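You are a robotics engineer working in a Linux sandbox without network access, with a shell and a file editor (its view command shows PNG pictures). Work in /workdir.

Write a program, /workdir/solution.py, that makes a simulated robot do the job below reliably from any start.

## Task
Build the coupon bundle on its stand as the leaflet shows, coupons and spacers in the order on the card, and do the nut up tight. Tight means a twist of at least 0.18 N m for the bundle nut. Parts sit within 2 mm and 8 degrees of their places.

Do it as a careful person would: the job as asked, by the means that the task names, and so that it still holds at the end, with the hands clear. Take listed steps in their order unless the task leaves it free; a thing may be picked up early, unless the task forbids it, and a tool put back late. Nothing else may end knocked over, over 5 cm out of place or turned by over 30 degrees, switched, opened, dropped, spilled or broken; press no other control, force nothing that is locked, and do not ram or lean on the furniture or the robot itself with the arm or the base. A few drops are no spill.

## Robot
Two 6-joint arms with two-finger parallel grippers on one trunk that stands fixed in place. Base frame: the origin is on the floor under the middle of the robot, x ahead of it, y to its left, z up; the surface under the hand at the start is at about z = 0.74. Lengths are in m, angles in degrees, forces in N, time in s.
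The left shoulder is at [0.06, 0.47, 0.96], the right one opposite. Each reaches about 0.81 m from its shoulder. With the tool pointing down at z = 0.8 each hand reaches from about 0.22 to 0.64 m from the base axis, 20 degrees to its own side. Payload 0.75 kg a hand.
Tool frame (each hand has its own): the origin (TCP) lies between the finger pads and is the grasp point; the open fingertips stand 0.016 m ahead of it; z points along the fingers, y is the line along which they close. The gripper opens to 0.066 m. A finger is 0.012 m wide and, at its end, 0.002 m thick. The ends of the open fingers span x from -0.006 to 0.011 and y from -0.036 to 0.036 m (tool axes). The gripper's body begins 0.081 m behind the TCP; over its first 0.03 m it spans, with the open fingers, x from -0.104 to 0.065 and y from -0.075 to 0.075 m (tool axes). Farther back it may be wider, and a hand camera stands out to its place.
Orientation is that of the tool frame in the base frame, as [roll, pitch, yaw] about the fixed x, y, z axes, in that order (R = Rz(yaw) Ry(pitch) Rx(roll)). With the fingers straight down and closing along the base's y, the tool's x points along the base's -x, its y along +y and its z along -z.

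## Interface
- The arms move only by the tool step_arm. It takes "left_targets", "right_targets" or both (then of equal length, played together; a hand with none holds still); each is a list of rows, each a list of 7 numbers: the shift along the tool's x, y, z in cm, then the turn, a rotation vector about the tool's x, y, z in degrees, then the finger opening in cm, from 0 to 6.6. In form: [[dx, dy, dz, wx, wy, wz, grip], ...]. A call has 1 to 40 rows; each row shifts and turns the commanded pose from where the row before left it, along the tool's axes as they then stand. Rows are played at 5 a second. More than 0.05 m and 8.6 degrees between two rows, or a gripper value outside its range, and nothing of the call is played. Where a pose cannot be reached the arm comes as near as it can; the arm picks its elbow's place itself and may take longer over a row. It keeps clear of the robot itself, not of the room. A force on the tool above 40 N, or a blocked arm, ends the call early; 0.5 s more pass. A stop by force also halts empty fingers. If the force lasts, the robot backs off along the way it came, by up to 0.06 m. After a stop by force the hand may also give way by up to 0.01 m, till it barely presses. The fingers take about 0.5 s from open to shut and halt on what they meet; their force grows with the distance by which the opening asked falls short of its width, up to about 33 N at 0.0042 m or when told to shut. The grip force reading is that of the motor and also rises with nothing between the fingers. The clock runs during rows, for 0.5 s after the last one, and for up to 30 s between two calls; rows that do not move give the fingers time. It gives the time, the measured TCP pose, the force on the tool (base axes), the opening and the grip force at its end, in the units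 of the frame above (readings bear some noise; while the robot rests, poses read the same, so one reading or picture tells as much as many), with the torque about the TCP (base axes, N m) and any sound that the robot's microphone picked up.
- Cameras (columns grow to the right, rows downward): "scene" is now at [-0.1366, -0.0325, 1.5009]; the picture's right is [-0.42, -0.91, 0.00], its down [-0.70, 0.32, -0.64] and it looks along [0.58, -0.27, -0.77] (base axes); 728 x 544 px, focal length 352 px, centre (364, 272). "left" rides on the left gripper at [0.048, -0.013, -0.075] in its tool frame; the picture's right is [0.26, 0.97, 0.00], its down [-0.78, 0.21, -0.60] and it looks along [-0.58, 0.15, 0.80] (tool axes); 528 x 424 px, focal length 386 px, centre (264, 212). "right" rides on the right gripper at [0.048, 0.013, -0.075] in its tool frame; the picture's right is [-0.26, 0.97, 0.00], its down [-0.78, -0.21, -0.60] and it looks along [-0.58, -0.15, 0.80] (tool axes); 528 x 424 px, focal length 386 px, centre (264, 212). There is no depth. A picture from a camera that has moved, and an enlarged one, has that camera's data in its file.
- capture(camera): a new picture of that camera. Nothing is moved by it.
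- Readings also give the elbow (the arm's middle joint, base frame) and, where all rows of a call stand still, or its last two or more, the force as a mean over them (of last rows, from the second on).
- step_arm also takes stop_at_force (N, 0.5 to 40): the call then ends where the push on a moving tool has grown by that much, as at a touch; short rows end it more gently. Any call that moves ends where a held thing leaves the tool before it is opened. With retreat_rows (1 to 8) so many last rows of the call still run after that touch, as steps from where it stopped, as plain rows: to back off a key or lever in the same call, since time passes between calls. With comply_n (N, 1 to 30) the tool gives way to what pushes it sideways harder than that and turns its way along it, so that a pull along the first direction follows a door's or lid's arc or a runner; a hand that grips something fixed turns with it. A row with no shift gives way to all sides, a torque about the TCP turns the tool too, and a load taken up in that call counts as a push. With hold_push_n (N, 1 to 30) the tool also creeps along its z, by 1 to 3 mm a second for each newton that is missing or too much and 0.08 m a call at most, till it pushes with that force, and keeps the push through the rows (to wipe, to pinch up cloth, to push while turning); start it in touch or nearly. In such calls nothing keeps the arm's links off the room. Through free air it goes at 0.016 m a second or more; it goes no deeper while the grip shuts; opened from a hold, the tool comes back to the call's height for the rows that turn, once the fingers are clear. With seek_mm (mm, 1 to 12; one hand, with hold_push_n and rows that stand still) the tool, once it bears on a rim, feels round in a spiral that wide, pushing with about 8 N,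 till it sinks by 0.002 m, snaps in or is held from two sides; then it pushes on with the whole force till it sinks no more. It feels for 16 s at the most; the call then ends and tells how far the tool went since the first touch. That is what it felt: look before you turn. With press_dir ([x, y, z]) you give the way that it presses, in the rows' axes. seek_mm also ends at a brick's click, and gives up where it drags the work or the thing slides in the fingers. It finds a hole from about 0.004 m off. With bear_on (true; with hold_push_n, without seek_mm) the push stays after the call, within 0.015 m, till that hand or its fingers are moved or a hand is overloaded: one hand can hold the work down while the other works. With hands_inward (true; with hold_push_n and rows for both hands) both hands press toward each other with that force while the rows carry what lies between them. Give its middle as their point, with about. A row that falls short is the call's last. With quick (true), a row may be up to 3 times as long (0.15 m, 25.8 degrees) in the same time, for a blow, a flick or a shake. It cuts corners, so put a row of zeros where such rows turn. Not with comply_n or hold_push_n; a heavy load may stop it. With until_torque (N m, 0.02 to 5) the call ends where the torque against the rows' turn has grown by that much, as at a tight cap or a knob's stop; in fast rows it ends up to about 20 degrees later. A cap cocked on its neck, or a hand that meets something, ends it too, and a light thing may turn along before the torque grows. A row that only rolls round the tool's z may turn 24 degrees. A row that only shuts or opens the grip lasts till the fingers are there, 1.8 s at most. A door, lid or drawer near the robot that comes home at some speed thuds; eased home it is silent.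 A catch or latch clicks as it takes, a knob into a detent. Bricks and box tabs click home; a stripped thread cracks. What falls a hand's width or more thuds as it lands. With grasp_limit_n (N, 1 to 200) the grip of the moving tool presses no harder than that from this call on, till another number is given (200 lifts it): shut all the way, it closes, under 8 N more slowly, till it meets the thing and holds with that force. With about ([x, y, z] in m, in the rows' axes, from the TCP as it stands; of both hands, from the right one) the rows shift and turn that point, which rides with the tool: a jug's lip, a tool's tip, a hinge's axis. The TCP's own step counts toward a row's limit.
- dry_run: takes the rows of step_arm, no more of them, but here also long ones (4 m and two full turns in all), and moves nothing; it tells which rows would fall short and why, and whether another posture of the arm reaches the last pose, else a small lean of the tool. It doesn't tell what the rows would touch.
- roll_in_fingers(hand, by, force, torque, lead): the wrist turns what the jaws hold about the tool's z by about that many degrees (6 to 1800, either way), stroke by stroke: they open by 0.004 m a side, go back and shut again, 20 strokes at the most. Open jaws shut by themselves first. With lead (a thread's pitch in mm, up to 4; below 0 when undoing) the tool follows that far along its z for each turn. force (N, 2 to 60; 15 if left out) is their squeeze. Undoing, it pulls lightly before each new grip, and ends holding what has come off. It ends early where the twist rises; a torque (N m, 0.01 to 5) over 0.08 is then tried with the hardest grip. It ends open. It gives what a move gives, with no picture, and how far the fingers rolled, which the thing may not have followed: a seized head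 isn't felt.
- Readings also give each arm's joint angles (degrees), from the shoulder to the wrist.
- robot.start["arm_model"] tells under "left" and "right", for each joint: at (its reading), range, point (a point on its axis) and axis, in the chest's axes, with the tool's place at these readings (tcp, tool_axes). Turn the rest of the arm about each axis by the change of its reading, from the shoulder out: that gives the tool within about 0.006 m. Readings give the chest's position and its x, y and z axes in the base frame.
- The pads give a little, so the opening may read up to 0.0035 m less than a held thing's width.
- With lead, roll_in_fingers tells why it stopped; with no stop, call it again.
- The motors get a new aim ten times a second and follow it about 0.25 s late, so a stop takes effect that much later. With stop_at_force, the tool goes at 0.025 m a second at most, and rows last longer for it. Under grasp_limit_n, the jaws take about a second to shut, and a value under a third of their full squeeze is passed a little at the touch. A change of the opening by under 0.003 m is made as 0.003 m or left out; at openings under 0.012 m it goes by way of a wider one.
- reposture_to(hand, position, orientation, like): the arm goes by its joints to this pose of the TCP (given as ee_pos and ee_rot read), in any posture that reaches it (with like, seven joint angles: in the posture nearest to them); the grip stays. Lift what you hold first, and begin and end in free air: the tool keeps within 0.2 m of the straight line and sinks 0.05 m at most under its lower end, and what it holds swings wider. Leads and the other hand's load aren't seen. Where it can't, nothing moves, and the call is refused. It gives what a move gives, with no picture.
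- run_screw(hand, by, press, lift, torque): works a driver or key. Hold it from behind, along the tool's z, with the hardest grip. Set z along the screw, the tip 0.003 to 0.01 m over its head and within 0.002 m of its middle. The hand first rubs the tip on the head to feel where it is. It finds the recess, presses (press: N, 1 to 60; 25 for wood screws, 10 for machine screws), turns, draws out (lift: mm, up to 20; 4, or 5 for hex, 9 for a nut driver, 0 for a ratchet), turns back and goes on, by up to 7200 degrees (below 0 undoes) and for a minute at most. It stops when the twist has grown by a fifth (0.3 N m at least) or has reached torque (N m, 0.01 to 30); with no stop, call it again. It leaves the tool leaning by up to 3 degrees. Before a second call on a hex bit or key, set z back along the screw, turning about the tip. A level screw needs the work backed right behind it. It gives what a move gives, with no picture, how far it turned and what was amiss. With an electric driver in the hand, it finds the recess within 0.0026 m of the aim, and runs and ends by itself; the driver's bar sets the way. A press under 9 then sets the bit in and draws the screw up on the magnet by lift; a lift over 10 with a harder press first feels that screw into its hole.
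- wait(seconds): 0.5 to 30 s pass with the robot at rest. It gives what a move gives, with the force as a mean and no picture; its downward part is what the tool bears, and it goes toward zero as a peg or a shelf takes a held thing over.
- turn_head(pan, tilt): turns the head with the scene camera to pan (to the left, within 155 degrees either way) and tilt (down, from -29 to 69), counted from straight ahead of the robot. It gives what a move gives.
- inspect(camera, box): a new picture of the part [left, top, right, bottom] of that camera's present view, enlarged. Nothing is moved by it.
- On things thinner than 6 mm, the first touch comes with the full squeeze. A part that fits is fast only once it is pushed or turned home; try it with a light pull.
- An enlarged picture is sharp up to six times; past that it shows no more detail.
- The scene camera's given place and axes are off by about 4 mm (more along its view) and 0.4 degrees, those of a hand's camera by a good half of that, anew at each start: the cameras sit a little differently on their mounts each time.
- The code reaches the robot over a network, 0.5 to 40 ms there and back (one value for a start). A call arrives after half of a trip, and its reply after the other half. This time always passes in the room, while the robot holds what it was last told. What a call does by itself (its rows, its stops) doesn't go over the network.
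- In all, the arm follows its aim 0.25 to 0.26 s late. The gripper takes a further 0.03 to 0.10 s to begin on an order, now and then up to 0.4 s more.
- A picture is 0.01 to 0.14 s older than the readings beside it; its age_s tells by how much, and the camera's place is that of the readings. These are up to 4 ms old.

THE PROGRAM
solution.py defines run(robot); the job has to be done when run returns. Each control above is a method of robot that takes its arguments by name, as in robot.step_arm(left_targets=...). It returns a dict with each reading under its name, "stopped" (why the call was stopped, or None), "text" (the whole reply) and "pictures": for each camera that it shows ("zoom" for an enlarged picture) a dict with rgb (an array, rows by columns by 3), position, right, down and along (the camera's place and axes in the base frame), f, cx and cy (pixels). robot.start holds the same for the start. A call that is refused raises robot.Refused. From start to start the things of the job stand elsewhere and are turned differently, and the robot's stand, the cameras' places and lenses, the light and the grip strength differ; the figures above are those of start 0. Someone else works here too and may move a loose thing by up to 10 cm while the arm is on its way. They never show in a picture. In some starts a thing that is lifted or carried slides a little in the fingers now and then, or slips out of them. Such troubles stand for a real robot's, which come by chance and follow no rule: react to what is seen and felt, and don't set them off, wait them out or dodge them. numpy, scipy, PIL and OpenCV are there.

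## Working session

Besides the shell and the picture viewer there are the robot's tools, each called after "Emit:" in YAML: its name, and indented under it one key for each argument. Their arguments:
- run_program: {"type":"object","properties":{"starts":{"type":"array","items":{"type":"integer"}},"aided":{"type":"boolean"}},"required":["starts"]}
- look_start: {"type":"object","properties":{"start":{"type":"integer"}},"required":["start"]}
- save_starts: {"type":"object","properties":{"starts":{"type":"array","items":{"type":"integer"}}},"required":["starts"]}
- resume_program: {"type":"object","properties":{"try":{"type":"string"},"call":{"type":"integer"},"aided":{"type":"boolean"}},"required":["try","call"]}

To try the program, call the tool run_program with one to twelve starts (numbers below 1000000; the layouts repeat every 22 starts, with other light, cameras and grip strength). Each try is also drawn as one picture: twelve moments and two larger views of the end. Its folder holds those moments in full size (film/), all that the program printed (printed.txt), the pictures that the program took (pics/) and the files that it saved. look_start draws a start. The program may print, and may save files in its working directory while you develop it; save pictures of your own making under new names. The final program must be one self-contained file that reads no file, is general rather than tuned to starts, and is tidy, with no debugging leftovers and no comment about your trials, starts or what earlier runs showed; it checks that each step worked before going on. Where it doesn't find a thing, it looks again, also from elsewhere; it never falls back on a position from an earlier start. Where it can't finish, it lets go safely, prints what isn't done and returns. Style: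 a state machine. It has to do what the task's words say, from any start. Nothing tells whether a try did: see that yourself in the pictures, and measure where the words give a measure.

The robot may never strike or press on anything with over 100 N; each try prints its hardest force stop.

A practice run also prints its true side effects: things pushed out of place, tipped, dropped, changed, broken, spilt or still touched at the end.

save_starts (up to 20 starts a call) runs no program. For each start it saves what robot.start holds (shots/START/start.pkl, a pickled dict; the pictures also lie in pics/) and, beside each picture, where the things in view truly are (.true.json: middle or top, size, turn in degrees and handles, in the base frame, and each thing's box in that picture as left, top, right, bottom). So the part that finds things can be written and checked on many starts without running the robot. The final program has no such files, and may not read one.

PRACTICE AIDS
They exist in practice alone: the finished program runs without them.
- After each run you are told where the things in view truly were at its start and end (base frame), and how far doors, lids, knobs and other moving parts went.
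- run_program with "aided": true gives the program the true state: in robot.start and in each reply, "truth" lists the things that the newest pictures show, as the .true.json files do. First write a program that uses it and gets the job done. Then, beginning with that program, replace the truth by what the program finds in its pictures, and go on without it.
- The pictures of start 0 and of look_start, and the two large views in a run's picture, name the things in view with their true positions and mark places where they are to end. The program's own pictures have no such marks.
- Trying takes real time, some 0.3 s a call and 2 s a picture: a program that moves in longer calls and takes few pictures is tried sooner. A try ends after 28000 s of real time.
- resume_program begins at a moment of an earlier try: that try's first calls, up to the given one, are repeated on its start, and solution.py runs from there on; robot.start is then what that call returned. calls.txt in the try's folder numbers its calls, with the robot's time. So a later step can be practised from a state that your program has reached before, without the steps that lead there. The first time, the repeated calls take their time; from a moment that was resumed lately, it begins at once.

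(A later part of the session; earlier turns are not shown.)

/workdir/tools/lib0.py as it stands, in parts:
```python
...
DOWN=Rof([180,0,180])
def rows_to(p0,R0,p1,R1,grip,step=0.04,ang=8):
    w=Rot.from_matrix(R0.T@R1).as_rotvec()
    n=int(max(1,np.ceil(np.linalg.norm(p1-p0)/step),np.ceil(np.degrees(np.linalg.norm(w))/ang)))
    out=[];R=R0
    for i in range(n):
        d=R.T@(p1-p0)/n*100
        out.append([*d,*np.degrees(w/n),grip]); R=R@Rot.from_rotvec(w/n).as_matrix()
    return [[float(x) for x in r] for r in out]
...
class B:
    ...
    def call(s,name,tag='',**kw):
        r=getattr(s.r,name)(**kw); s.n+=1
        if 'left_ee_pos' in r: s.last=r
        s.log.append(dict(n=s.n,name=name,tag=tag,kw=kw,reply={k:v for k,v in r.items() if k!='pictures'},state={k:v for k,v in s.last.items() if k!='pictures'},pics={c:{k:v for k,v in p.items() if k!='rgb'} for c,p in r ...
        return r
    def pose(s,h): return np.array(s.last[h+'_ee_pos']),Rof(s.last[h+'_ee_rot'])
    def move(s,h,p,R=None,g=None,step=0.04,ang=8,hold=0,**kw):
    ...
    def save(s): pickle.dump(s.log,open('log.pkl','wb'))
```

```bash
cd /workdir; cat >> tools/lib0.py <<'E'
class Kin:
    def __init__(s,m,chest=(0,0,0.96)):
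        k=[0,1,3,4,5,6]
        s.at=np.radians(np.array(m['at'])[k]); s.rng=np.radians(np.array(m['range'])[k])
        s.pt=np.array(m['point'])[k]+chest; a=np.array(m['axis'])[k]; s.ax=a/np.linalg.norm(a,axis=1)[:,None]
        s.tcp=np.array(m['tcp'])+chest
        U,_,V=np.linalg.svd(np.array(m['tool_axes']).T); s.R=U@V
    def fk(s,q):
        R=np.eye(3); t=np.zeros(3); A=[];P=[]
        for i in range(6):
            A.append(R@s.ax[i]); P.append(R@s.pt[i]+t)
            Q=Rot.from_rotvec(s.ax[i]*(q[i]-s.at[i])).as_matrix()
            t=t+R@(s.pt[i]-Q@s.pt[i]); R=R@Q
        p=R@s.tcp+t; A=np.array(A)
        return p,R@s.R,np.vstack([np.cross(A,p-np.array(P)).T,A.T])
    def ik(s,p,R,q):
        q=np.array(q,float)
        for _ in range(30):
            p1,R1,J=s.fk(q); e=np.r_[p-p1,Rot.from_matrix(R@R1.T).as_rotvec()]
            if np.abs(e).max()<1e-7: break
            d=np.linalg.solve(J.T@J+1e-6*np.eye(6),J.T@e); q+=d*min(1,0.3/np.abs(d).max())
        return q
def qread(r,h): return np.radians(np.array(r[h+'_joint angles'])[[0,1,3,4,5,6]])
np.set_printoptions(suppress=True,linewidth=200,precision=3)
E
cat > tools/e2.py <<'E'
def run(robot):
    b=B(robot); h='left'
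    K=Kin(robot.start['arm_model'][h])
    b.move('right',[0.25,-0.4,1.0],DOWN)
    b.move(h,[0.40,0.08,0.95],DOWN)
    q0=K.ik(*b.cmd[h],qread(b.last,h))
    def rep(tag):
        q=K.ik(*b.pose(h),q0); qc=K.ik(*b.cmd[h],q0)
        print(tag,b.last['time'],'cmd',np.degrees(qc-q0).round(2),'q',np.degrees(q-q0).round(2),'read',np.degrees(qread(b.last,h)-q0).round(1),'F',b.last[h+'_contact_force'],b.last[h+'_moment'])
    def jmove(qs,tag):
        rows=[]
        for q in qs:
            p,R,_=K.fk(q); rows+=rows_to(*b.cmd[h],p,R,6.6); b.cmd[h]=(p,R)
        b.call('step_arm',tag,**{h+'_targets':rows}); rep(tag)
    rep('a')
    for i in range(6): b.call('wait',seconds=1); rep('wait')
    b.call('wait',seconds=20); rep('wait20')
    for i in range(8): jmove([q0],'zero')
    x=0
    for d in [1]*10+[-1]*20+[1]*10:
        x+=d*0.2
        jmove([q0+np.radians(x)*np.ones(6)],'step')
    for i in range(4): b.call('wait',seconds=1); rep('wait')
    for sgn in (1,-1):
      for A in ([1.5,-1.2,1.0,-0.8,0.6,-0.4,0.2,0],[1.5,1.5,-1.2,-1.2,1.0,1.0,-0.8,-0.8,0.6,0.6,-0.4,-0.4,0.2,0.2,0]):
        jmove([q0+np.radians(sgn*3)*np.ones(6)],'away')
        jmove([q0],'back')
        jmove([q0+np.radians(a)*np.ones(6) for a in A],'dither')
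    b.save()
E
cat tools/lib0.py tools/e2.py > solution.py
```

```text
(no output)
```

Emit:
run_program:
  starts: [5]

```text
start 5: the program ran to its end; ended at 95 s after 73 calls; force stops 0; side effects: none; picture: runs/006_start5/film.png
truly, at the start (base frame, m): coupon stand middle [0.33, 0.11, 0.798], turned 3.0 degrees; end plate middle [0.525, 0.231, 0.756], turned 5.0 degrees; copper coupon middle [0.441, 0.266, 0.756], turned 6.0 degrees; brass spacer middle [0.493, 0.112, 0.744], turned 68.0 degrees; bronze coupon middle [0.511, 0.362, 0.756], turned 8.0 degrees; brass coupon middle [0.436, 0.31, 0.756], turned 5.0 degrees; plastic spacer middle [0.556, -0.22, 0.744], turned 20.0 degrees; blued steel coupon middle [0.52, 0.275, 0.756], turned 7.0 degrees; steel spacer middle [0.523, -0.335, 0.744], turned -32.0 degrees; cast iron coupon middle [0.445, 0.223, 0.756], turned 4.0 degrees; steel spacer middle [0.435, -0.285, 0.744], turned -52.0 degrees; aluminium coupon middle [0.516, 0.319, 0.756], turned 6.0 degrees; plastic spacer middle [0.627, -0.04, 0.744], turned -176.0 degrees; end plate middle [0.431, 0.354, 0.756], turned 7.0 degrees; bundle nut middle [0.629, -0.233, 0.747], turned 170.0 degrees; ribbed board middle [0.478, 0.292, 0.747], turned -84.0 degrees
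truly, at the end (base frame, m): coupon stand middle [0.33, 0.11, 0.798], turned 3.0 degrees; end plate middle [0.525, 0.231, 0.756], turned 5.0 degrees; copper coupon middle [0.441, 0.266, 0.756], turned 6.0 degrees; brass spacer middle [0.493, 0.112, 0.744], turned 68.0 degrees; bronze coupon middle [0.511, 0.362, 0.756], turned 8.0 degrees; brass coupon middle [0.436, 0.31, 0.756], turned 5.0 degrees; blued steel coupon middle [0.52, 0.275, 0.756], turned 7.0 degrees; steel spacer middle [0.523, -0.335, 0.744], turned -32.0 degrees; cast iron coupon middle [0.445, 0.223, 0.756], turned 4.0 degrees; steel spacer middle [0.435, -0.285, 0.744], turned -52.0 degrees; aluminium coupon middle [0.516, 0.319, 0.756], turned 6.0 degrees; end plate middle [0.431, 0.354, 0.756], turned 7.0 degrees; bundle nut middle [0.629, -0.233, 0.747], turned 170.0 degrees; spacer board middle [0.51, -0.1, 0.743], turned -90.0 degrees; ribbed board middle [0.478, 0.292, 0.747], turned -84.0 degrees; leaflet middle [0.798, -0.051, 0.873], turned -87.0 degrees
-0.55 -0.47  0.16 -0.09] read [-0.2 -0.3 -0.6 -0.4  0.1 -0.1] F [0.0, -0.6, 0.8] [0.06, 0.02, -0.04]
wait 69.7 cmd [0. 0. 0. 0. 0. 0.] q [-0.23 -0.26 -0.51 -0.4   0.16 -0.11] read [-0.2 -0.2 -0.6 -0.4  0.1 -0.1] F [-0.5, -0.4, 0.4] [0.05, 0.03, -0.03]
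wait 71.2 cmd [0. 0. 0. 0. 0. 0.] q [-0.17 -0.2  -0.49 -0.4   0.08 -0.04] read [-0.2 -0.2 -0.5 -0.4  0.1 -0.1] F [0.0, -0.1, 1.3] [0.04, 0.02, -0.03]
wait 72.7 cmd [0. 0. 0. 0. 0. 0.] q [-0.15 -0.16 -0.48 -0.46  0.11 -0.01] read [-0.2 -0.2 -0.5 -0.4  0.1 -0.1] F [-0.1, -0.3, 0.5] [0.04, -0.01, -0.02]
wait 74.2 cmd [0. 0. 0. 0. 0. 0.] q [-0.17 -0.17 -0.39 -0.39  0.09 -0.05] read [-0.1 -0.2 -0.4 -0.4  0.1 -0.1] F [0.6, 0.9, -0.2] [0.0, 0.01, -0.01]
away 75.2 cmd [3. 3. 3. 3. 3. 3.] q [2.88 2.77 2.79 2.66 2.72 2.7 ] read [2.9 2.7 2.7 2.7 2.7 2.7] F [-0.2, 0.4, 0.5] [0.0, -0.03, 0.01]
back 76.2 cmd [0. 0. 0. 0. 0. 0.] q [ 0.25  1.51 -0.13 -0.29  0.48  0.26] read [ 0.2  1.4 -0.1 -0.2  0.5  0.3] F [1.7, -2.0, -0.2] [0.0, 0.01, 0.02]
dither 78.8 cmd [0. 0. 0. 0. 0. 0.] q [ 0.28  0.49 -0.36 -0.43  0.82  0.21] read [ 0.3  0.4 -0.3 -0.4  0.7  0.2] F [-2.0, 1.7, -0.5] [0.0, -0.03, 0.01]
away 79.7 cmd [3. 3. 3. 3. 3. 3.] q [2.96 2.81 2.05 2.45 3.37 2.83] read [3.  2.7 2.1 2.5 3.3 2.8] F [0.2, 0.3, 0.7] [0.0, -0.05, -0.04]
back 80.6 cmd [0. 0. 0. 0. 0. 0.] q [ 0.33  1.47 -0.16 -0.26  0.83  0.53] read [ 0.3  1.4 -0.2 -0.2  0.8  0.4] F [-0.2, 0.4, -0.9] [0.05, 0.03, 0.01]
dither 84.5 cmd [0. 0. 0. 0. 0. 0.] q [-0.15  0.19  0.19 -0.39  0.21 -0.11] read [-0.1  0.2  0.2 -0.4  0.2 -0.1] F [-3.0, 2.2, -1.0] [-0.01, -0.01, -0.01]
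away 85.4 cmd [-3. -3. -3. -3. -3. -3.] q [-2.91 -1.55 -3.03 -3.18 -2.21 -2.78] read [-2.9 -1.6 -3.1 -3.2 -2.2 -2.9] F [-0.9, 0.2, -0.1] [-0.01, 0.04, 0.02]
back 86.5 cmd [0. 0. 0. 0. 0. 0.] q [-0.31 -0.14 -1.17 -0.47  0.63 -0.29] read [-0.3 -0.2 -1.2 -0.5  0.6 -0.3] F [0.6, 0.1, 1.7] [-0.04, -0.03, -0.01]
dither 89.0 cmd [0. 0. 0. 0. 0. 0.] q [ 0.21  0.44 -0.05 -0.21  0.61  0.22] read [ 0.2  0.4 -0.1 -0.2  0.6  0.1] F [-1.7, 2.2, -1.1] [0.01, -0.01, -0.01]
away 89.9 cmd [-3. -3. -3. -3. -3. -3.] q [-2.63 -1.6  -2.6  -3.08 -2.86 -2.51] read [-2.6 -1.7 -2.6 -3.1 -2.9 -2.5] F [-0.3, 0.2, -0.7] [0.0, 0.0, 0.04]
back 90.8 cmd [0. 0. 0. 0. 0. 0.] q [-0.06  0.16 -1.26 -0.41  0.21 -0.34] read [-0.   0.1 -1.2 -0.4  0.1 -0.4] F [0.3, -0.2, 0.8] [0.01, -0.03, -0.01]
dither 94.8 cmd [0. 0. 0. 0. 0. 0.] q [ 0.11  0.53 -0.3  -0.16  0.56  0.22] read [ 0.1  0.5 -0.3 -0.1  0.6  0.2] F [-0.3, 0.3, 0.1] [0.03, 0.03, 0.0]
```

```bash
cd /workdir; cat runs/006_start5/printed.txt
```

```text
1 right t 2.5 cmd [ 0.25 -0.4   1.  ] err mm [0.8 2.2 0.9] deg [0.6 0.1 0.1] F [1.3, 0.9, 0.6] w 0.0659 0.0 
2 left t 4.2 cmd [0.4  0.08 0.95] err mm [0.2 6.  1.5] deg [ 0.5  0.3 -0.2] F [-2.4, 2.4, -0.9] w 0.0659 0.1 
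a 4.2 cmd [0. 0. 0. 0. 0. 0.] q [-0.41 -0.61  0.78 -0.11  0.41 -0.61] read [-0.4 -0.7  0.7 -0.1  0.5 -0.6] F [-2.4, 2.4, -0.9] [-0.01, 0.02, -0.04]
wait 5.7 cmd [0. 0. 0. 0. 0. 0.] q [-0.42 -0.33  0.17 -0.11  0.73 -0.51] read [-0.4 -0.5  0.3 -0.1  0.6 -0.5] F [-3.3, 3.3, -0.4] [-0.02, 0.03, -0.04]
wait 7.2 cmd [0. 0. 0. 0. 0. 0.] q [-0.41 -0.4   0.27 -0.12  0.56 -0.5 ] read [-0.4 -0.4  0.2 -0.1  0.6 -0.5] F [-2.8, 2.3, -1.7] [0.01, -0.03, -0.04]
wait 8.7 cmd [0. 0. 0. 0. 0. 0.] q [-0.41 -0.37  0.21 -0.12  0.59 -0.5 ] read [-0.4 -0.4  0.2 -0.1  0.6 -0.5] F [-2.6, 2.6, -0.4] [-0.02, 0.0, -0.02]
wait 10.2 cmd [0. 0. 0. 0. 0. 0.] q [-0.4  -0.31  0.1  -0.12  0.64 -0.49] read [-0.4 -0.4  0.1 -0.1  0.6 -0.5] F [-1.8, 1.9, -1.0] [0.02, -0.02, 0.0]
wait 11.7 cmd [0. 0. 0. 0. 0. 0.] q [-0.39 -0.4   0.22 -0.12  0.62 -0.48] read [-0.4 -0.4  0.1 -0.1  0.6 -0.5] F [-2.7, 1.2, -0.3] [-0.01, 0.0, 0.0]
wait 13.2 cmd [0. 0. 0. 0. 0. 0.] q [-0.39 -0.37  0.15 -0.12  0.66 -0.48] read [-0.4 -0.4  0.1 -0.1  0.7 -0.5] F [-1.3, 1.6, -0.2] [0.0, 0.02, -0.03]
wait20 33.7 cmd [0. 0. 0. 0. 0. 0.] q [-0.34 -0.21 -0.06 -0.19  0.64 -0.42] read [-0.3 -0.2 -0.2 -0.1  0.7 -0.4] F [-0.9, 0.6, 0.0] [-0.03, 0.0, -0.02]
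zero 34.5 cmd [0. 0. 0. 0. 0. 0.] q [-0.34 -0.21 -0.06 -0.19  0.64 -0.42] read [-0.3 -0.2 -0.2 -0.1  0.7 -0.4] F [-0.7, 0.7, 0.9] [-0.06, -0.01, 0.0]
zero 35.2 cmd [0. 0. 0. 0. 0. 0.] q [-0.34 -0.21 -0.06 -0.19  0.64 -0.42] read [-0.3 -0.2 -0.2 -0.1  0.7 -0.4] F [-0.6, 1.1, 0.6] [0.02, 0.01, -0.01]
zero 35.9 cmd [0. 0. 0. 0. 0. 0.] q [-0.34 -0.21 -0.05 -0.19  0.62 -0.42] read [-0.3 -0.2 -0.2 -0.1  0.7 -0.4] F [-0.9, -0.3, -0.2] [-0.01, -0.02, -0.03]
zero 36.6 cmd [0. 0. 0. 0. 0. 0.] q [-0.34 -0.21 -0.05 -0.19  0.62 -0.42] read [-0.3 -0.2 -0.2 -0.1  0.7 -0.4] F [-0.5, 0.4, 0.0] [0.02, 0.0, -0.01]
zero 37.3 cmd [0. 0. 0. 0. 0. 0.] q [-0.34 -0.21 -0.05 -0.19  0.62 -0.42] read [-0.3 -0.2 -0.2 -0.1  0.7 -0.4] F [-0.5, -0.6, -0.1] [0.01, -0.02, -0.02]
zero 38.0 cmd [0. 0. 0. 0. 0. 0.] q [-0.33 -0.19 -0.08 -0.19  0.63 -0.42] read [-0.3 -0.2 -0.2 -0.1  0.7 -0.4] F [-0.3, 0.8, -1.1] [0.01, -0.02, -0.06]
zero 38.7 cmd [0. 0. 0. 0. 0. 0.] q [-0.33 -0.19 -0.06 -0.19  0.61 -0.42] read [-0.3 -0.2 -0.2 -0.1  0.7 -0.4] F [-0.1, 1.2, 0.6] [0.0, -0.05, -0.01]
zero 39.4 cmd [0. 0. 0. 0. 0. 0.] q [-0.33 -0.19 -0.06 -0.19  0.61 -0.42] read [-0.3 -0.2 -0.2 -0.1  0.7 -0.4] F [-1.0, 1.0, 0.3] [-0.02, 0.01, -0.02]
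step 40.1 cmd [0.2 0.2 0.2 0.2 0.2 0.2] q [-0.23 -0.12 -0.15 -0.13  0.42 -0.31] read [-0.2 -0.2 -0.1 -0.1  0.4 -0.3] F [0.5, -0.2, 0.6] [-0.04, -0.01, -0.01]
step 41.0 cmd [0.4 0.4 0.4 0.4 0.4 0.4] q [-0.01  0.2  -0.19  0.11  0.62 -0.12] read [-0.   0.1 -0.1  0.1  0.5 -0.1] F [0.7, 0.1, 0.5] [0.02, -0.02, -0.04]
step 41.7 cmd [0.6 0.6 0.6 0.6 0.6 0.6] q [ 0.25  0.69 -0.12  0.19  1.05  0.13] read [ 0.3  0.6 -0.1  0.2  1.   0.1] F [-0.9, 0.8, 0.1] [-0.01, 0.02, -0.04]
step 42.4 cmd [0.8 0.8 0.8 0.8 0.8 0.8] q [0.31 0.68 0.09 0.41 1.04 0.16] read [0.3 0.6 0.1 0.4 1.  0.2] F [0.3, -0.5, 1.3] [-0.01, -0.03, -0.06]
step 43.1 cmd [1. 1. 1. 1. 1. 1.] q [0.73 0.98 0.33 0.35 1.36 0.47] read [0.7 1.  0.3 0.4 1.4 0.4] F [-0.3, 0.1, -0.3] [-0.05, -0.03, -0.03]
step 43.8 cmd [1.2 1.2 1.2 1.2 1.2 1.2] q [0.82 1.14 0.32 0.54 1.48 1.04] read [0.8 1.1 0.3 0.6 1.5 1. ] F [-0.5, -2.1, 0.3] [0.0, -0.06, -0.04]
step 44.5 cmd [1.4 1.4 1.4 1.4 1.4 1.4] q [1.04 1.33 0.48 0.89 1.65 1.21] read [1.1 1.3 0.5 0.9 1.6 1.2] F [0.6, -0.4, 0.6] [-0.01, 0.01, -0.01]
step 45.2 cmd [1.6 1.6 1.6 1.6 1.6 1.6] q [1.27 1.69 0.97 1.17 2.05 1.47] read [1.3 1.7 0.9 1.2 2.1 1.4] F [-1.8, 1.7, 0.0] [-0.04, -0.03, -0.04]
step 45.9 cmd [1.8 1.8 1.8 1.8 1.8 1.8] q [1.52 2.1  0.77 1.4  2.67 1.56] read [1.5 2.  0.9 1.4 2.5 1.6] F [-1.3, 1.7, 0.2] [0.0, -0.05, -0.02]
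step 46.6 cmd [2. 2. 2. 2. 2. 2.] q [1.71 2.14 1.23 1.61 2.57 1.81] read [1.7 2.  1.3 1.6 2.5 1.7] F [-0.6, 1.6, -0.2] [0.0, -0.01, -0.01]
step 47.4 cmd [1.8 1.8 1.8 1.8 1.8 1.8] q [1.71 2.14 1.34 1.65 2.25 1.71] read [1.7 2.1 1.3 1.7 2.2 1.8] F [-0.5, 0.4, -0.8] [-0.02, 0.01, -0.03]
step 48.1 cmd [1.6 1.6 1.6 1.6 1.6 1.6] q [1.75 2.19 1.24 1.27 1.98 1.8 ] read [1.7 2.1 1.3 1.3 1.9 1.7] F [1.3, -0.1, -0.1] [0.05, 0.05, 0.02]
step 48.8 cmd [1.4 1.4 1.4 1.4 1.4 1.4] q [1.72 2.19 1.26 1.09 1.55 1.8 ] read [1.7 2.1 1.3 1.2 1.5 1.7] F [0.1, -1.3, 0.4] [0.02, 0.05, 0.03]
step 49.5 cmd [1.2 1.2 1.2 1.2 1.2 1.2] q [1.51 2.2  1.19 1.   1.7  1.6 ] read [1.5 2.1 1.3 1.  1.6 1.6] F [-0.7, 0.2, -1.3] [-0.06, 0.0, 0.02]
step 50.2 cmd [1. 1. 1. 1. 1. 1.] q [1.29 2.23 0.81 0.73 1.58 1.43] read [1.3 2.1 1.  0.7 1.5 1.4] F [-0.2, 0.8, -0.7] [0.05, 0.02, 0.01]
step 50.9 cmd [0.8 0.8 0.8 0.8 0.8 0.8] q [1.22 2.12 0.34 0.45 1.55 1.41] read [1.2 2.1 0.3 0.5 1.5 1.3] F [-0.4, 0.8, -1.8] [-0.02, -0.02, 0.04]
step 51.6 cmd [0.6 0.6 0.6 0.6 0.6 0.6] q [0.99 2.05 0.39 0.27 1.3  1.21] read [1.  2.1 0.3 0.3 1.4 1.2] F [-0.3, -0.3, -1.0] [-0.05, 0.05, 0.02]
step 52.3 cmd [0.4 0.4 0.4 0.4 0.4 0.4] q [0.73 1.95 0.05 0.29 1.25 1.06] read [0.7 1.9 0.1 0.3 1.2 1. ] F [0.0, -1.2, -0.7] [0.01, 0.0, 0.03]
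step 53.0 cmd [0.2 0.2 0.2 0.2 0.2 0.2] q [0.61 1.44 0.19 0.02 0.5  0.39] read [ 0.6  1.4  0.1 -0.   0.5  0.4] F [1.8, -2.1, 0.1] [0.0, 0.02, 0.02]
step 53.8 cmd [0. 0. 0. 0. 0. 0.] q [ 0.33  1.45 -0.01 -0.14  0.55  0.23] read [ 0.4  1.4 -0.1 -0.2  0.6  0.2] F [0.3, -0.6, -1.4] [0.03, 0.04, 0.02]
step 54.5 cmd [-0.2 -0.2 -0.2 -0.2 -0.2 -0.2] q [ 0.08  1.21 -0.17 -0.43 -0.08  0.02] read [ 0.1  1.2 -0.2 -0.4  0.   0. ] F [1.3, -1.1, -1.4] [0.0, -0.01, -0.01]
step 55.2 cmd [-0.4 -0.4 -0.4 -0.4 -0.4 -0.4] q [ 0.    1.09 -0.33 -0.66 -0.   -0.04] read [-0.   1.  -0.3 -0.6  0.  -0.1] F [-0.6, -0.1, -1.9] [-0.03, 0.01, 0.03]
step 55.9 cmd [-0.6 -0.6 -0.6 -0.6 -0.6 -0.6] q [-0.45  1.06 -0.8  -0.62 -0.01 -0.39] read [-0.4  1.  -0.8 -0.6  0.  -0.5] F [-1.3, 0.4, -0.5] [-0.03, 0.01, 0.05]
step 56.6 cmd [-0.8 -0.8 -0.8 -0.8 -0.8 -0.8] q [-0.44  0.51 -0.9  -0.99 -0.62 -0.35] read [-0.5  0.5 -1.  -0.9 -0.6 -0.5] F [1.5, 0.3, -0.2] [-0.02, -0.02, 0.03]
step 57.3 cmd [-1. -1. -1. -1. -1. -1.] q [-0.65  0.44 -0.96 -1.07 -0.69 -0.56] read [-0.6  0.4 -1.  -1.  -0.7 -0.6] F [-0.6, -0.2, -0.9] [-0.05, 0.01, 0.07]
step 58.0 cmd [-1.2 -1.2 -1.2 -1.2 -1.2 -1.2] q [-0.75  0.33 -1.25 -1.51 -0.69 -0.63] read [-0.7  0.4 -1.4 -1.5 -0.6 -0.7] F [0.4, -0.1, -0.8] [0.03, 0.05, 0.04]
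step 58.7 cmd [-1.4 -1.4 -1.4 -1.4 -1.4 -1.4] q [-1.32  0.31 -1.67 -1.44 -0.62 -1.13] read [-1.3  0.2 -1.6 -1.4 -0.7 -1.1] F [0.7, -0.2, -1.2] [0.03, 0.0, 0.0]
step 59.4 cmd [-1.6 -1.6 -1.6 -1.6 -1.6 -1.6] q [-1.42  0.13 -2.27 -1.56 -0.76 -1.15] read [-1.4  0.  -2.2 -1.5 -0.9 -1.2] F [-0.5, -0.1, -0.9] [-0.01, -0.02, 0.06]
step 60.2 cmd [-1.8 -1.8 -1.8 -1.8 -1.8 -1.8] q [-1.5  -0.14 -2.33 -1.98 -0.99 -1.71] read [-1.5 -0.2 -2.3 -1.9 -1.  -1.8] F [-1.3, 0.5, -1.9] [-0.05, 0.02, 0.01]
step 60.9 cmd [-2. -2. -2. -2. -2. -2.] q [-1.73 -0.37 -2.41 -2.33 -1.03 -1.82] read [-1.7 -0.4 -2.4 -2.3 -1.1 -1.9] F [-0.2, 0.3, -1.6] [0.01, 0.06, 0.01]
step 61.6 cmd [-1.8 -1.8 -1.8 -1.8 -1.8 -1.8] q [-1.74 -0.48 -2.35 -2.21 -1.41 -1.86] read [-1.7 -0.5 -2.4 -2.1 -1.4 -1.9] F [1.8, -1.4, 0.5] [0.03, 0.02, -0.02]
step 62.3 cmd [-1.6 -1.6 -1.6 -1.6 -1.6 -1.6] q [-1.74 -0.52 -2.29 -2.21 -1.43 -1.85] read [-1.7 -0.5 -2.3 -2.1 -1.4 -1.9] F [2.1, -2.9, -0.5] [-0.01, -0.03, -0.01]
step 63.1 cmd [-1.4 -1.4 -1.4 -1.4 -1.4 -1.4] q [-1.73 -0.44 -2.38 -1.77 -1.15 -1.88] read [-1.7 -0.5 -2.3 -1.7 -1.3 -1.9] F [2.2, -2.0, 0.3] [0.03, 0.03, 0.0]
step 63.8 cmd [-1.2 -1.2 -1.2 -1.2 -1.2 -1.2] q [-1.58 -0.46 -2.17 -1.62 -0.92 -1.72] read [-1.5 -0.5 -2.1 -1.6 -1.  -1.7] F [2.2, -1.0, 0.2] [0.02, 0.02, -0.01]
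step 64.5 cmd [-1. -1. -1. -1. -1. -1.] q [-1.43 -0.44 -2.19 -1.19 -0.5  -1.6 ] read [-1.4 -0.5 -2.1 -1.2 -0.6 -1.6] F [0.8, -0.4, 0.8] [-0.03, -0.03, -0.01]
step 65.3 cmd [-0.8 -0.8 -0.8 -0.8 -0.8 -0.8] q [-1.07 -0.53 -1.46 -1.25 -0.64 -1.31] read [-1.1 -0.6 -1.5 -1.2 -0.6 -1.4] F [2.6, -1.4, 1.3] [0.06, 0.03, 0.01]
step 66.0 cmd [-0.6 -0.6 -0.6 -0.6 -0.6 -0.6] q [-0.98 -0.49 -1.42 -1.11 -0.15 -0.72] read [-1.  -0.6 -1.4 -1.  -0.2 -0.8] F [0.6, -0.2, 0.8] [-0.02, -0.01, -0.05]
step 66.8 cmd [-0.4 -0.4 -0.4 -0.4 -0.4 -0.4] q [-0.73 -0.46 -1.26 -0.89 -0.15 -0.48] read [-0.7 -0.6 -1.1 -0.9 -0.3 -0.5] F [0.4, -0.2, 0.9] [-0.01, -0.02, -0.04]
step 67.5 cmd [-0.2 -0.2 -0.2 -0.2 -0.2 -0.2] q [-0.5  -0.21 -1.04 -0.63  0.3  -0.36] read [-0.5 -0.3 -1.  -0.6  0.3 -0.4] F [0.2, 0.3, 0.1] [0.0, -0.03, -0.06]
step 68.2 cmd [0. 0. 0. 0. 0. 0.] q [-0.22 -0.29 -0.55 -0.47  0.16 -0.09] read [-0.2 -0.3 -0.6 -0.4  0.1 -0.1] F [0.0, -0.6, 0.8] [0.06, 0.02, -0.04]
wait 69.7 cmd [0. 0. 0. 0. 0. 0.] q [-0.23 -0.26 -0.51 -0.4   0.16 -0.11] read [-0.2 -0.2 -0.6 -0.4  0.1 -0.1] F [-0.5, -0.4, 0.4] [0.05, 0.03, -0.03]
wait 71.2 cmd [0. 0. 0. 0. 0. 0.] q [-0.17 -0.2  -0.49 -0.4   0.08 -0.04] read [-0.2 -0.2 -0.5 -0.4  0.1 -0.1] F [0.0, -0.1, 1.3] [0.04, 0.02, -0.03]
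wait 72.7 cmd [0. 0. 0. 0. 0. 0.] q [-0.15 -0.16 -0.48 -0.46  0.11 -0.01] read [-0.2 -0.2 -0.5 -0.4  0.1 -0.1] F [-0.1, -0.3, 0.5] [0.04, -0.01, -0.02]
wait 74.2 cmd [0. 0. 0. 0. 0. 0.] q [-0.17 -0.17 -0.39 -0.39  0.09 -0.05] read [-0.1 -0.2 -0.4 -0.4  0.1 -0.1] F [0.6, 0.9, -0.2] [0.0, 0.01, -0.01]
away 75.2 cmd [3. 3. 3. 3. 3. 3.] q [2.88 2.77 2.79 2.66 2.72 2.7 ] read [2.9 2.7 2.7 2.7 2.7 2.7] F [-0.2, 0.4, 0.5] [0.0, -0.03, 0.01]
back 76.2 cmd [0. 0. 0. 0. 0. 0.] q [ 0.25  1.51 -0.13 -0.29  0.48  0.26] read [ 0.2  1.4 -0.1 -0.2  0.5  0.3] F [1.7, -2.0, -0.2] [0.0, 0.01, 0.02]
dither 78.8 cmd [0. 0. 0. 0. 0. 0.] q [ 0.28  0.49 -0.36 -0.43  0.82  0.21] read [ 0.3  0.4 -0.3 -0.4  0.7  0.2] F [-2.0, 1.7, -0.5] [0.0, -0.03, 0.01]
away 79.7 cmd [3. 3. 3. 3. 3. 3.] q [2.96 2.81 2.05 2.45 3.37 2.83] read [3.  2.7 2.1 2.5 3.3 2.8] F [0.2, 0.3, 0.7] [0.0, -0.05, -0.04]
back 80.6 cmd [0. 0. 0. 0. 0. 0.] q [ 0.33  1.47 -0.16 -0.26  0.83  0.53] read [ 0.3  1.4 -0.2 -0.2  0.8  0.4] F [-0.2, 0.4, -0.9] [0.05, 0.03, 0.01]
dither 84.5 cmd [0. 0. 0. 0. 0. 0.] q [-0.15  0.19  0.19 -0.39  0.21 -0.11] read [-0.1  0.2  0.2 -0.4  0.2 -0.1] F [-3.0, 2.2, -1.0] [-0.01, -0.01, -0.01]
away 85.4 cmd [-3. -3. -3. -3. -3. -3.] q [-2.91 -1.55 -3.03 -3.18 -2.21 -2.78] read [-2.9 -1.6 -3.1 -3.2 -2.2 -2.9] F [-0.9, 0.2, -0.1] [-0.01, 0.04, 0.02]
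back 86.5 cmd [0. 0. 0. 0. 0. 0.] q [-0.31 -0.14 -1.17 -0.47  0.63 -0.29] read [-0.3 -0.2 -1.2 -0.5  0.6 -0.3] F [0.6, 0.1, 1.7] [-0.04, -0.03, -0.01]
dither 89.0 cmd [0. 0. 0. 0. 0. 0.] q [ 0.21  0.44 -0.05 -0.21  0.61  0.22] read [ 0.2  0.4 -0.1 -0.2  0.6  0.1] F [-1.7, 2.2, -1.1] [0.01, -0.01, -0.01]
away 89.9 cmd [-3. -3. -3. -3. -3. -3.] q [-2.63 -1.6  -2.6  -3.08 -2.86 -2.51] read [-2.6 -1.7 -2.6 -3.1 -2.9 -2.5] F [-0.3, 0.2, -0.7] [0.0, 0.0, 0.04]
back 90.8 cmd [0. 0. 0. 0. 0. 0.] q [-0.06  0.16 -1.26 -0.41  0.21 -0.34] read [-0.   0.1 -1.2 -0.4  0.1 -0.4] F [0.3, -0.2, 0.8] [0.01, -0.03, -0.01]
dither 94.8 cmd [0. 0. 0. 0. 0. 0.] q [ 0.11  0.53 -0.3  -0.16  0.56  0.22] read [ 0.1  0.5 -0.3 -0.1  0.6  0.2] F [-0.3, 0.3, 0.1] [0.03, 0.03, 0.0]
```

```bash
cd /workdir; cat > tools/e3.py <<'E'
def run(robot):
    b=B(robot); h='left'
    K=Kin(robot.start['arm_model'][h])
    b.move('right',[0.25,-0.4,1.0],DOWN)
    p0=np.array([0.40,0.08,0.95])
    b.move(h,p0,DOWN)
    q0=K.ik(*b.cmd[h],qread(b.last,h))
    def go(rows,tag,**kw):
        b.call('step_arm',tag,**{h+'_targets':[list(map(float,r))+[6.6] for r in rows]},**kw)
        p,R=b.pose(h)
        return np.r_[(p-p0)*1000,np.degrees(Rot.from_matrix(R@DOWN.T).as_rotvec()),np.degrees(K.ik(p,R,q0)-q0),b.last['time']]
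    def series(name,rows,n=8,**kw):
        X=np.array([go(rows,name,**kw) for i in range(n)])
        print(name); print(X.round(2)); print('sd',X[1:].std(0).round(2))
    Z=[0]*6
    def t(x=0,y=0,z=0): return [x,y,z,0,0,0]
    series('zero',[Z])
    series('tiny',[t(z=0.001),t(z=-0.001)])
    series('0.2mm',[t(z=-0.02),t(z=0.02)])
    series('1mm',[t(z=-0.1),t(z=0.1)])
    series('z20 fast',[t(z=-2),Z,Z,t(z=2)])
    series('z20 fast hold',[t(z=-2),Z,Z,t(z=2),Z,Z,Z,Z])
    series('z20 slow',[t(z=-2),Z,Z]+[t(z=0.2)]*10)
    series('z20 taper',[t(z=-2),Z,Z]+[t(z=0.5)]*3+[t(z=0.1)]*4+[t(z=0.02)]*5)
    series('z20 stopforce',[t(z=-2),Z,Z,t(z=2)],stop_at_force=30)
    series('y20 fast',[t(y=-2),Z,Z,t(y=2)])
    b.save()
E
cat tools/lib0.py tools/e3.py > solution.py
```

```text
(no output)
```

Emit:
run_program:
  starts: [5]
  aided: true

```text
start 5: the program ran to its end; ended at 143 s after 82 calls; force stops 0; side effects: none; picture: runs/007_start5/film.png
truly, at the start (base frame, m): coupon stand middle [0.33, 0.11, 0.798], turned 3.0 degrees; end plate middle [0.525, 0.231, 0.756], turned 5.0 degrees; copper coupon middle [0.441, 0.266, 0.756], turned 6.0 degrees; brass spacer middle [0.493, 0.112, 0.744], turned 68.0 degrees; bronze coupon middle [0.511, 0.362, 0.756], turned 8.0 degrees; brass coupon middle [0.436, 0.31, 0.756], turned 5.0 degrees; plastic spacer middle [0.556, -0.22, 0.744], turned 20.0 degrees; blued steel coupon middle [0.52, 0.275, 0.756], turned 7.0 degrees; steel spacer middle [0.523, -0.335, 0.744], turned -32.0 degrees; cast iron coupon middle [0.445, 0.223, 0.756], turned 4.0 degrees; steel spacer middle [0.435, -0.285, 0.744], turned -52.0 degrees; aluminium coupon middle [0.516, 0.319, 0.756], turned 6.0 degrees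; plastic spacer middle [0.627, -0.04, 0.744], turned -176.0 degrees; end plate middle [0.431, 0.354, 0.756], turned 7.0 degrees; bundle nut middle [0.629, -0.233, 0.747], turned 170.0 degrees; ribbed board middle [0.478, 0.292, 0.747], turned -84.0 degrees
truly, at the end (base frame, m): coupon stand middle [0.33, 0.11, 0.798], turned 3.0 degrees; end plate middle [0.525, 0.231, 0.756], turned 5.0 degrees; copper coupon middle [0.441, 0.266, 0.756], turned 6.0 degrees; brass spacer middle [0.493, 0.112, 0.744], turned 68.0 degrees; bronze coupon middle [0.511, 0.362, 0.756], turned 8.0 degrees; brass coupon middle [0.436, 0.31, 0.756], turned 5.0 degrees; blued steel coupon middle [0.52, 0.275, 0.756], turned 7.0 degrees; steel spacer middle [0.523, -0.335, 0.744], turned -32.0 degrees; cast iron coupon middle [0.445, 0.223, 0.756], turned 4.0 degrees; steel spacer middle [0.435, -0.285, 0.744], turned -52.0 degrees; aluminium coupon middle [0.516, 0.319, 0.756], turned 6.0 degrees; end plate middle [0.431, 0.354, 0.756], turned 7.0 degrees; bundle nut middle [0.629, -0.233, 0.747], turned 170.0 degrees; spacer board middle [0.51, -0.1, 0.743], turned -90.0 degrees; ribbed board middle [0.478, 0.292, 0.747], turned -84.0 degrees; leaflet middle [0.798, -0.051, 0.873], turned -87.0 degrees
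0 taper
[[  1.9   -0.7    0.8    0.3   -0.3    0.     0.06   0.45  -0.94  -0.42   0.51   0.09  87.6 ]
 [  2.1   -1.1    1.8    0.2   -0.3    0.     0.04   0.48  -1.17  -0.36   0.65   0.07  91.1 ]
 [  2.    -0.6    0.9    0.3   -0.3    0.     0.04   0.45  -0.95  -0.42   0.53   0.07  94.6 ]
 [  1.9   -0.8    0.2    0.3   -0.3    0.     0.06   0.48  -0.87  -0.42   0.42   0.1   98.1 ]
 [  1.8   -0.7   -0.1    0.3   -0.3    0.     0.06   0.45  -0.76  -0.42   0.34   0.1  101.6 ]
 [  2.    -1.3    1.7    0.2   -0.4    0.     0.09   0.44  -1.09  -0.43   0.54   0.13 105.1 ]
 [  2.1   -0.9    0.4    0.3   -0.3    0.     0.05   0.53  -0.99  -0.42   0.49   0.09 108.6 ]
 [  2.    -0.7    1.     0.3   -0.3    0.     0.05   0.46  -1.    -0.42   0.56   0.08 112.2 ]]
sd [0.1  0.23 0.67 0.05 0.03 0.   0.02 0.03 0.12 0.02 0.09 0.02 7.02]
z20 stopforce
[[  2.2   -1.1    1.1    0.2   -0.4    0.     0.06   0.45  -0.99  -0.43   0.43   0.1  114.7 ]
 [  3.5   -2.7    5.3   -0.    -0.6   -0.     0.08   0.65  -2.15  -0.45   1.1    0.11 117.2 ]
 [  2.5   -1.9    0.6    0.2   -0.4    0.     0.1    0.66  -1.26  -0.43   0.49   0.13 119.7 ]
 [  3.7   -3.2    5.6   -0.    -0.6   -0.     0.1    0.78  -2.42  -0.45   1.25   0.12 122.2 ]
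 [  2.3   -1.5   -0.5    0.4   -0.2    0.     0.08   0.82  -1.32  -0.41   0.67   0.11 124.7 ]
 [  2.4   -1.4    0.8    0.4   -0.2    0.     0.06   0.79  -1.53  -0.41   0.9    0.09 127.2 ]
 [  2.1   -1.    -1.5    0.4   -0.2    0.     0.06   0.71  -0.94  -0.41   0.4    0.09 129.7 ]
 [  2.5   -1.4   -0.6    0.3   -0.3    0.     0.06   0.71  -1.11  -0.42   0.43   0.09 132.2 ]]
sd [0.58 0.74 2.67 0.17 0.17 0.   0.02 0.06 0.51 0.02 0.31 0.02 5.  ]
y20 fast
[[  0.5   -2.9  -10.2    1.1    0.3    0.1    0.36   1.74  -1.07  -0.49   0.36   0.49 133.6 ]
 [  1.1   -2.8   -8.8    1.1    0.4    0.1    0.27   1.85  -1.52  -0.42   0.77   0.4  134.9 ]
 [  0.4   -2.9  -10.5    1.1    0.3    0.1    0.36   1.73  -1.    -0.49   0.29   0.5  136.2 ]
 [ -1.    -4.4  -10.6    1.1    0.3    0.1    0.59   1.79  -1.08  -0.49   0.32   0.73 137.5 ]
 [ -1.1   -2.9   -9.9    1.     0.3    0.2    0.46   1.41  -0.55  -0.42   0.09   0.7  138.8 ]
 [ -0.5   -3.3   -8.7    1.1    0.3    0.1    0.47   1.62  -1.15  -0.49   0.56   0.6  140.1 ]
 [  0.1   -3.2   -8.5    1.1    0.4    0.1    0.38   1.75  -1.41  -0.41   0.76   0.51 141.4 ]
 [  1.    -2.3   -8.7    1.1    0.3    0.1    0.27   1.68  -1.24  -0.49   0.6    0.41 142.7 ]]
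sd [0.83 0.6  0.85 0.04 0.05 0.04 0.11 0.13 0.29 0.04 0.24 0.12 2.6 ]
```

```bash
cd /workdir; cat runs/007_start5/printed.txt
```

```text
1 right t 2.5 cmd [ 0.25 -0.4   1.  ] err mm [0.6 2.6 0.5] deg [ 0.7 -0.1  0.3] F [1.3, 1.1, 0.6] w 0.0659 0.0 
2 left t 4.2 cmd [0.4  0.08 0.95] err mm [0.2 5.8 2. ] deg [ 0.5  0.3 -0.2] F [-2.5, 2.3, -0.9] w 0.0659 0.1 
zero
[[ 0.7   5.3   2.3   0.5   0.3  -0.1  -0.41 -0.42  0.29 -0.11  0.71 -0.5   5.  ]
 [ 0.6   5.2   2.4   0.5   0.3  -0.1  -0.39 -0.42  0.27 -0.11  0.73 -0.48  5.7 ]
 [ 0.6   5.1   2.5   0.5   0.3  -0.1  -0.38 -0.4   0.22 -0.11  0.76 -0.48  6.4 ]
 [ 0.7   5.1   2.5   0.5   0.3  -0.1  -0.39 -0.39  0.19 -0.11  0.77 -0.48  7.1 ]
 [ 0.7   5.    2.6   0.5   0.3  -0.1  -0.38 -0.37  0.14 -0.11  0.8  -0.48  7.8 ]
 [ 0.8   4.9   2.6   0.5   0.2  -0.1  -0.36 -0.39  0.18 -0.18  0.72 -0.44  8.5 ]
 [ 0.8   4.8   2.7   0.5   0.2  -0.1  -0.35 -0.38  0.14 -0.18  0.75 -0.44  9.2 ]
 [ 0.8   4.8   2.7   0.5   0.2  -0.1  -0.35 -0.38  0.14 -0.18  0.75 -0.44  9.9 ]]
sd [0.08 0.15 0.1  0.   0.05 0.   0.02 0.02 0.05 0.04 0.03 0.02 1.4 ]
tiny
[[ 0.9   4.7   2.7   0.4   0.2  -0.1  -0.37 -0.41  0.19 -0.12  0.65 -0.47 10.8 ]
 [ 1.2   4.5   3.1   0.4   0.2  -0.1  -0.38 -0.33 -0.03 -0.12  0.79 -0.48 11.8 ]
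 [ 1.3   4.4   3.1   0.4   0.2  -0.1  -0.39 -0.29 -0.09 -0.12  0.81 -0.48 12.7 ]
 [ 1.3   4.4   3.1   0.4   0.2  -0.1  -0.39 -0.29 -0.09 -0.12  0.81 -0.48 13.6 ]
 [ 1.3   4.3   3.1   0.4   0.2  -0.1  -0.38 -0.27 -0.12 -0.12  0.83 -0.47 14.5 ]
 [ 1.4   4.3   3.1   0.4   0.2  -0.1  -0.39 -0.26 -0.15 -0.12  0.84 -0.48 15.4 ]
 [ 1.4   4.2   3.    0.4   0.2  -0.1  -0.38 -0.24 -0.16 -0.12  0.83 -0.47 16.3 ]
 [ 1.4   4.2   3.    0.4   0.2  -0.1  -0.38 -0.24 -0.16 -0.12  0.83 -0.47 17.2 ]]
sd [0.07 0.1  0.05 0.   0.   0.   0.   0.03 0.05 0.   0.02 0.   1.8 ]
0.2mm
[[ 1.4   4.1   2.8   0.4   0.2  -0.   -0.37 -0.21 -0.16 -0.12  0.81 -0.36 18.1 ]
 [ 1.    3.7   0.5   0.6   0.3  -0.   -0.29  0.02 -0.14 -0.17  0.76 -0.28 19.1 ]
 [ 1.2   3.2  -1.1   0.7   0.4   0.1  -0.27  0.3  -0.31 -0.16  0.8  -0.16 20.  ]
 [ 1.    2.5  -1.1   0.6   0.4  -0.   -0.23  0.34 -0.37 -0.1   0.75 -0.22 20.9 ]
 [ 1.    2.5  -1.1   0.6   0.3  -0.   -0.2   0.28 -0.27 -0.17  0.64 -0.19 21.8 ]
 [ 1.    2.4  -1.1   0.6   0.3  -0.   -0.19  0.3  -0.3  -0.17  0.65 -0.18 22.7 ]
 [ 1.1   2.3  -1.    0.6   0.3  -0.   -0.19  0.33 -0.38 -0.17  0.7  -0.18 23.6 ]
 [ 1.1   2.1  -0.9   0.6   0.3  -0.   -0.18  0.37 -0.46 -0.17  0.74 -0.17 24.5 ]]
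sd [0.07 0.53 0.55 0.03 0.05 0.03 0.04 0.11 0.09 0.03 0.05 0.04 1.8 ]
1mm
[[ 1.4   1.6   0.1   0.6   0.3  -0.   -0.17  0.49 -0.87 -0.17  1.03 -0.16 25.4 ]
 [ 1.4   1.5   0.1   0.6   0.3  -0.   -0.16  0.51 -0.9  -0.17  1.04 -0.15 26.3 ]
 [ 1.4   1.4   0.2   0.6   0.3  -0.   -0.15  0.53 -0.95 -0.17  1.07 -0.14 27.2 ]
 [ 1.7   1.1   0.1   0.5   0.2  -0.   -0.15  0.51 -0.9  -0.18  0.9  -0.14 28.2 ]
 [ 1.6   1.1   0.1   0.5   0.2  -0.   -0.14  0.49 -0.87 -0.18  0.89 -0.13 29.1 ]
 [ 1.6   0.9   0.3   0.5   0.2  -0.   -0.13  0.53 -0.97 -0.18  0.95 -0.12 30.  ]
 [ 1.6   0.9   0.3   0.5   0.2  -0.   -0.13  0.53 -0.97 -0.18  0.95 -0.12 30.9 ]
 [ 1.7   0.8   0.2   0.5   0.2  -0.   -0.13  0.57 -1.02 -0.18  0.96 -0.12 31.8 ]]
sd [0.12 0.24 0.08 0.05 0.05 0.   0.01 0.02 0.05 0.   0.06 0.01 1.84]
z20 fast
[[ 2.8  -0.1   1.9   0.2  -0.1   0.   -0.15  0.52 -1.26 -0.21  0.83 -0.13 33.1 ]
 [ 3.8  -1.    3.8  -0.   -0.4  -0.   -0.13  0.52 -1.62 -0.3   0.84 -0.11 34.4 ]
 [ 2.7   0.4  -0.6   0.4  -0.1   0.   -0.12  0.58 -0.89 -0.34  0.55 -0.1  35.7 ]
 [ 2.9   0.3   1.2   0.4  -0.1   0.   -0.13  0.6  -1.27 -0.34  0.91 -0.11 37.  ]
 [ 1.8   1.   -1.8   0.5   0.    0.   -0.1   0.47 -0.47 -0.33  0.37 -0.07 38.4 ]
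 [ 1.7   1.1  -1.8   0.5   0.    0.   -0.09  0.43 -0.41 -0.33  0.35 -0.07 39.7 ]
 [ 3.7  -1.3   4.3  -0.   -0.4   0.   -0.1   0.55 -1.77 -0.3   0.96 -0.08 41.  ]
 [ 2.7  -0.2   2.9   0.3  -0.2   0.   -0.08  0.51 -1.44 -0.35  1.02 -0.05 42.3 ]]
sd [0.76 0.86 2.4  0.2  0.16 0.   0.02 0.06 0.51 0.02 0.26 0.02 2.64]
z20 fast hold
[[ 3.2  -0.7   2.8   0.1  -0.3   0.   -0.1   0.5  -1.4  -0.29  0.78 -0.08 44.4 ]
 [ 3.6  -1.2   3.2   0.1  -0.4   0.   -0.07  0.6  -1.65 -0.37  0.86 -0.05 46.5 ]
 [ 3.   -0.5   1.2   0.2  -0.3   0.   -0.08  0.52 -1.13 -0.36  0.57 -0.05 48.6 ]
 [ 2.2   0.3   0.1   0.4  -0.1   0.   -0.07  0.51 -0.9  -0.34  0.62 -0.05 50.7 ]
 [ 1.6   0.7  -2.3   0.6   0.    0.   -0.03  0.57 -0.54 -0.4   0.43 -0.   52.9 ]
 [ 2.1   0.8  -1.2   0.5  -0.1   0.   -0.08  0.49 -0.61 -0.41  0.44 -0.05 55.  ]
 [ 1.5   1.   -2.2   0.5   0.    0.   -0.07  0.43 -0.32 -0.33  0.27 -0.04 57.1 ]
 [ 1.5   0.8  -2.3   0.5  -0.1   0.   -0.03  0.41 -0.27 -0.41  0.17  0.01 59.2 ]]
sd [0.75 0.76 1.96 0.17 0.14 0.   0.02 0.06 0.46 0.03 0.21 0.02 4.24]
z20 slow
[[ 2.3  -0.6   0.7   0.3  -0.3   0.    0.01  0.5  -1.   -0.42  0.53  0.05 62.3 ]
 [ 2.3  -0.7   0.6   0.3  -0.3   0.    0.02  0.52 -1.02 -0.42  0.53  0.05 65.4 ]
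 [ 2.7  -1.1   2.2   0.1  -0.4   0.   -0.    0.45 -1.19 -0.37  0.56  0.02 68.5 ]
 [ 2.4  -1.    2.2   0.2  -0.4   0.    0.04  0.44 -1.19 -0.43  0.63  0.07 71.6 ]
 [ 2.4  -1.1   2.2   0.2  -0.4   0.    0.05  0.46 -1.22 -0.43  0.65  0.08 74.7 ]
 [ 2.   -0.9   0.5   0.2  -0.4   0.    0.07  0.39 -0.77 -0.43  0.27  0.1  77.8 ]
 [ 2.5  -1.3   2.3   0.1  -0.4   0.    0.03  0.45 -1.22 -0.37  0.58  0.05 81.  ]
 [ 2.6  -1.5   1.8   0.1  -0.5   0.    0.06  0.45 -1.13 -0.44  0.42  0.1  84.1 ]]
sd [0.21 0.24 0.73 0.07 0.05 0.   0.02 0.04 0.15 0.03 0.12 0.02 6.24]
z20 taper
[[  1.9   -0.7    0.8    0.3   -0.3    0.     0.06   0.45  -0.94  -0.42   0.51   0.09  87.6 ]
 [  2.1   -1.1    1.8    0.2   -0.3    0.     0.04   0.48  -1.17  -0.36   0.65   0.07  91.1 ]
 [  2.    -0.6    0.9    0.3   -0.3    0.     0.04   0.45  -0.95  -0.42   0.53   0.07  94.6 ]
 [  1.9   -0.8    0.2    0.3   -0.3    0.     0.06   0.48  -0.87  -0.42   0.42   0.1   98.1 ]
 [  1.8   -0.7   -0.1    0.3   -0.3    0.     0.06   0.45  -0.76  -0.42   0.34   0.1  101.6 ]
 [  2.    -1.3    1.7    0.2   -0.4    0.     0.09   0.44  -1.09  -0.43   0.54   0.13 105.1 ]
 [  2.1   -0.9    0.4    0.3   -0.3    0.     0.05   0.53  -0.99  -0.42   0.49   0.09 108.6 ]
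 [  2.    -0.7    1.     0.3   -0.3    0.     0.05   0.46  -1.    -0.42   0.56   0.08 112.2 ]]
sd [0.1  0.23 0.67 0.05 0.03 0.   0.02 0.03 0.12 0.02 0.09 0.02 7.02]
z20 stopforce
[[  2.2   -1.1    1.1    0.2   -0.4    0.     0.06   0.45  -0.99  -0.43   0.43   0.1  114.7 ]
 [  3.5   -2.7    5.3   -0.    -0.6   -0.     0.08   0.65  -2.15  -0.45   1.1    0.11 117.2 ]
 [  2.5   -1.9    0.6    0.2   -0.4    0.     0.1    0.66  -1.26  -0.43   0.49   0.13 119.7 ]
 [  3.7   -3.2    5.6   -0.    -0.6   -0.     0.1    0.78  -2.42  -0.45   1.25   0.12 122.2 ]
 [  2.3   -1.5   -0.5    0.4   -0.2    0.     0.08   0.82  -1.32  -0.41   0.67   0.11 124.7 ]
 [  2.4   -1.4    0.8    0.4   -0.2    0.     0.06   0.79  -1.53  -0.41   0.9    0.09 127.2 ]
 [  2.1   -1.    -1.5    0.4   -0.2    0.     0.06   0.71  -0.94  -0.41   0.4    0.09 129.7 ]
 [  2.5   -1.4   -0.6    0.3   -0.3    0.     0.06   0.71  -1.11  -0.42   0.43   0.09 132.2 ]]
sd [0.58 0.74 2.67 0.17 0.17 0.   0.02 0.06 0.51 0.02 0.31 0.02 5.  ]
y20 fast
[[  0.5   -2.9  -10.2    1.1    0.3    0.1    0.36   1.74  -1.07  -0.49   0.36   0.49 133.6 ]
 [  1.1   -2.8   -8.8    1.1    0.4    0.1    0.27   1.85  -1.52  -0.42   0.77   0.4  134.9 ]
 [  0.4   -2.9  -10.5    1.1    0.3    0.1    0.36   1.73  -1.    -0.49   0.29   0.5  136.2 ]
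 [ -1.    -4.4  -10.6    1.1    0.3    0.1    0.59   1.79  -1.08  -0.49   0.32   0.73 137.5 ]
 [ -1.1   -2.9   -9.9    1.     0.3    0.2    0.46   1.41  -0.55  -0.42   0.09   0.7  138.8 ]
 [ -0.5   -3.3   -8.7    1.1    0.3    0.1    0.47   1.62  -1.15  -0.49   0.56   0.6  140.1 ]
 [  0.1   -3.2   -8.5    1.1    0.4    0.1    0.38   1.75  -1.41  -0.41   0.76   0.51 141.4 ]
 [  1.    -2.3   -8.7    1.1    0.3    0.1    0.27   1.68  -1.24  -0.49   0.6    0.41 142.7 ]]
sd [0.83 0.6  0.85 0.04 0.05 0.04 0.11 0.13 0.29 0.04 0.24 0.12 2.6 ]
```

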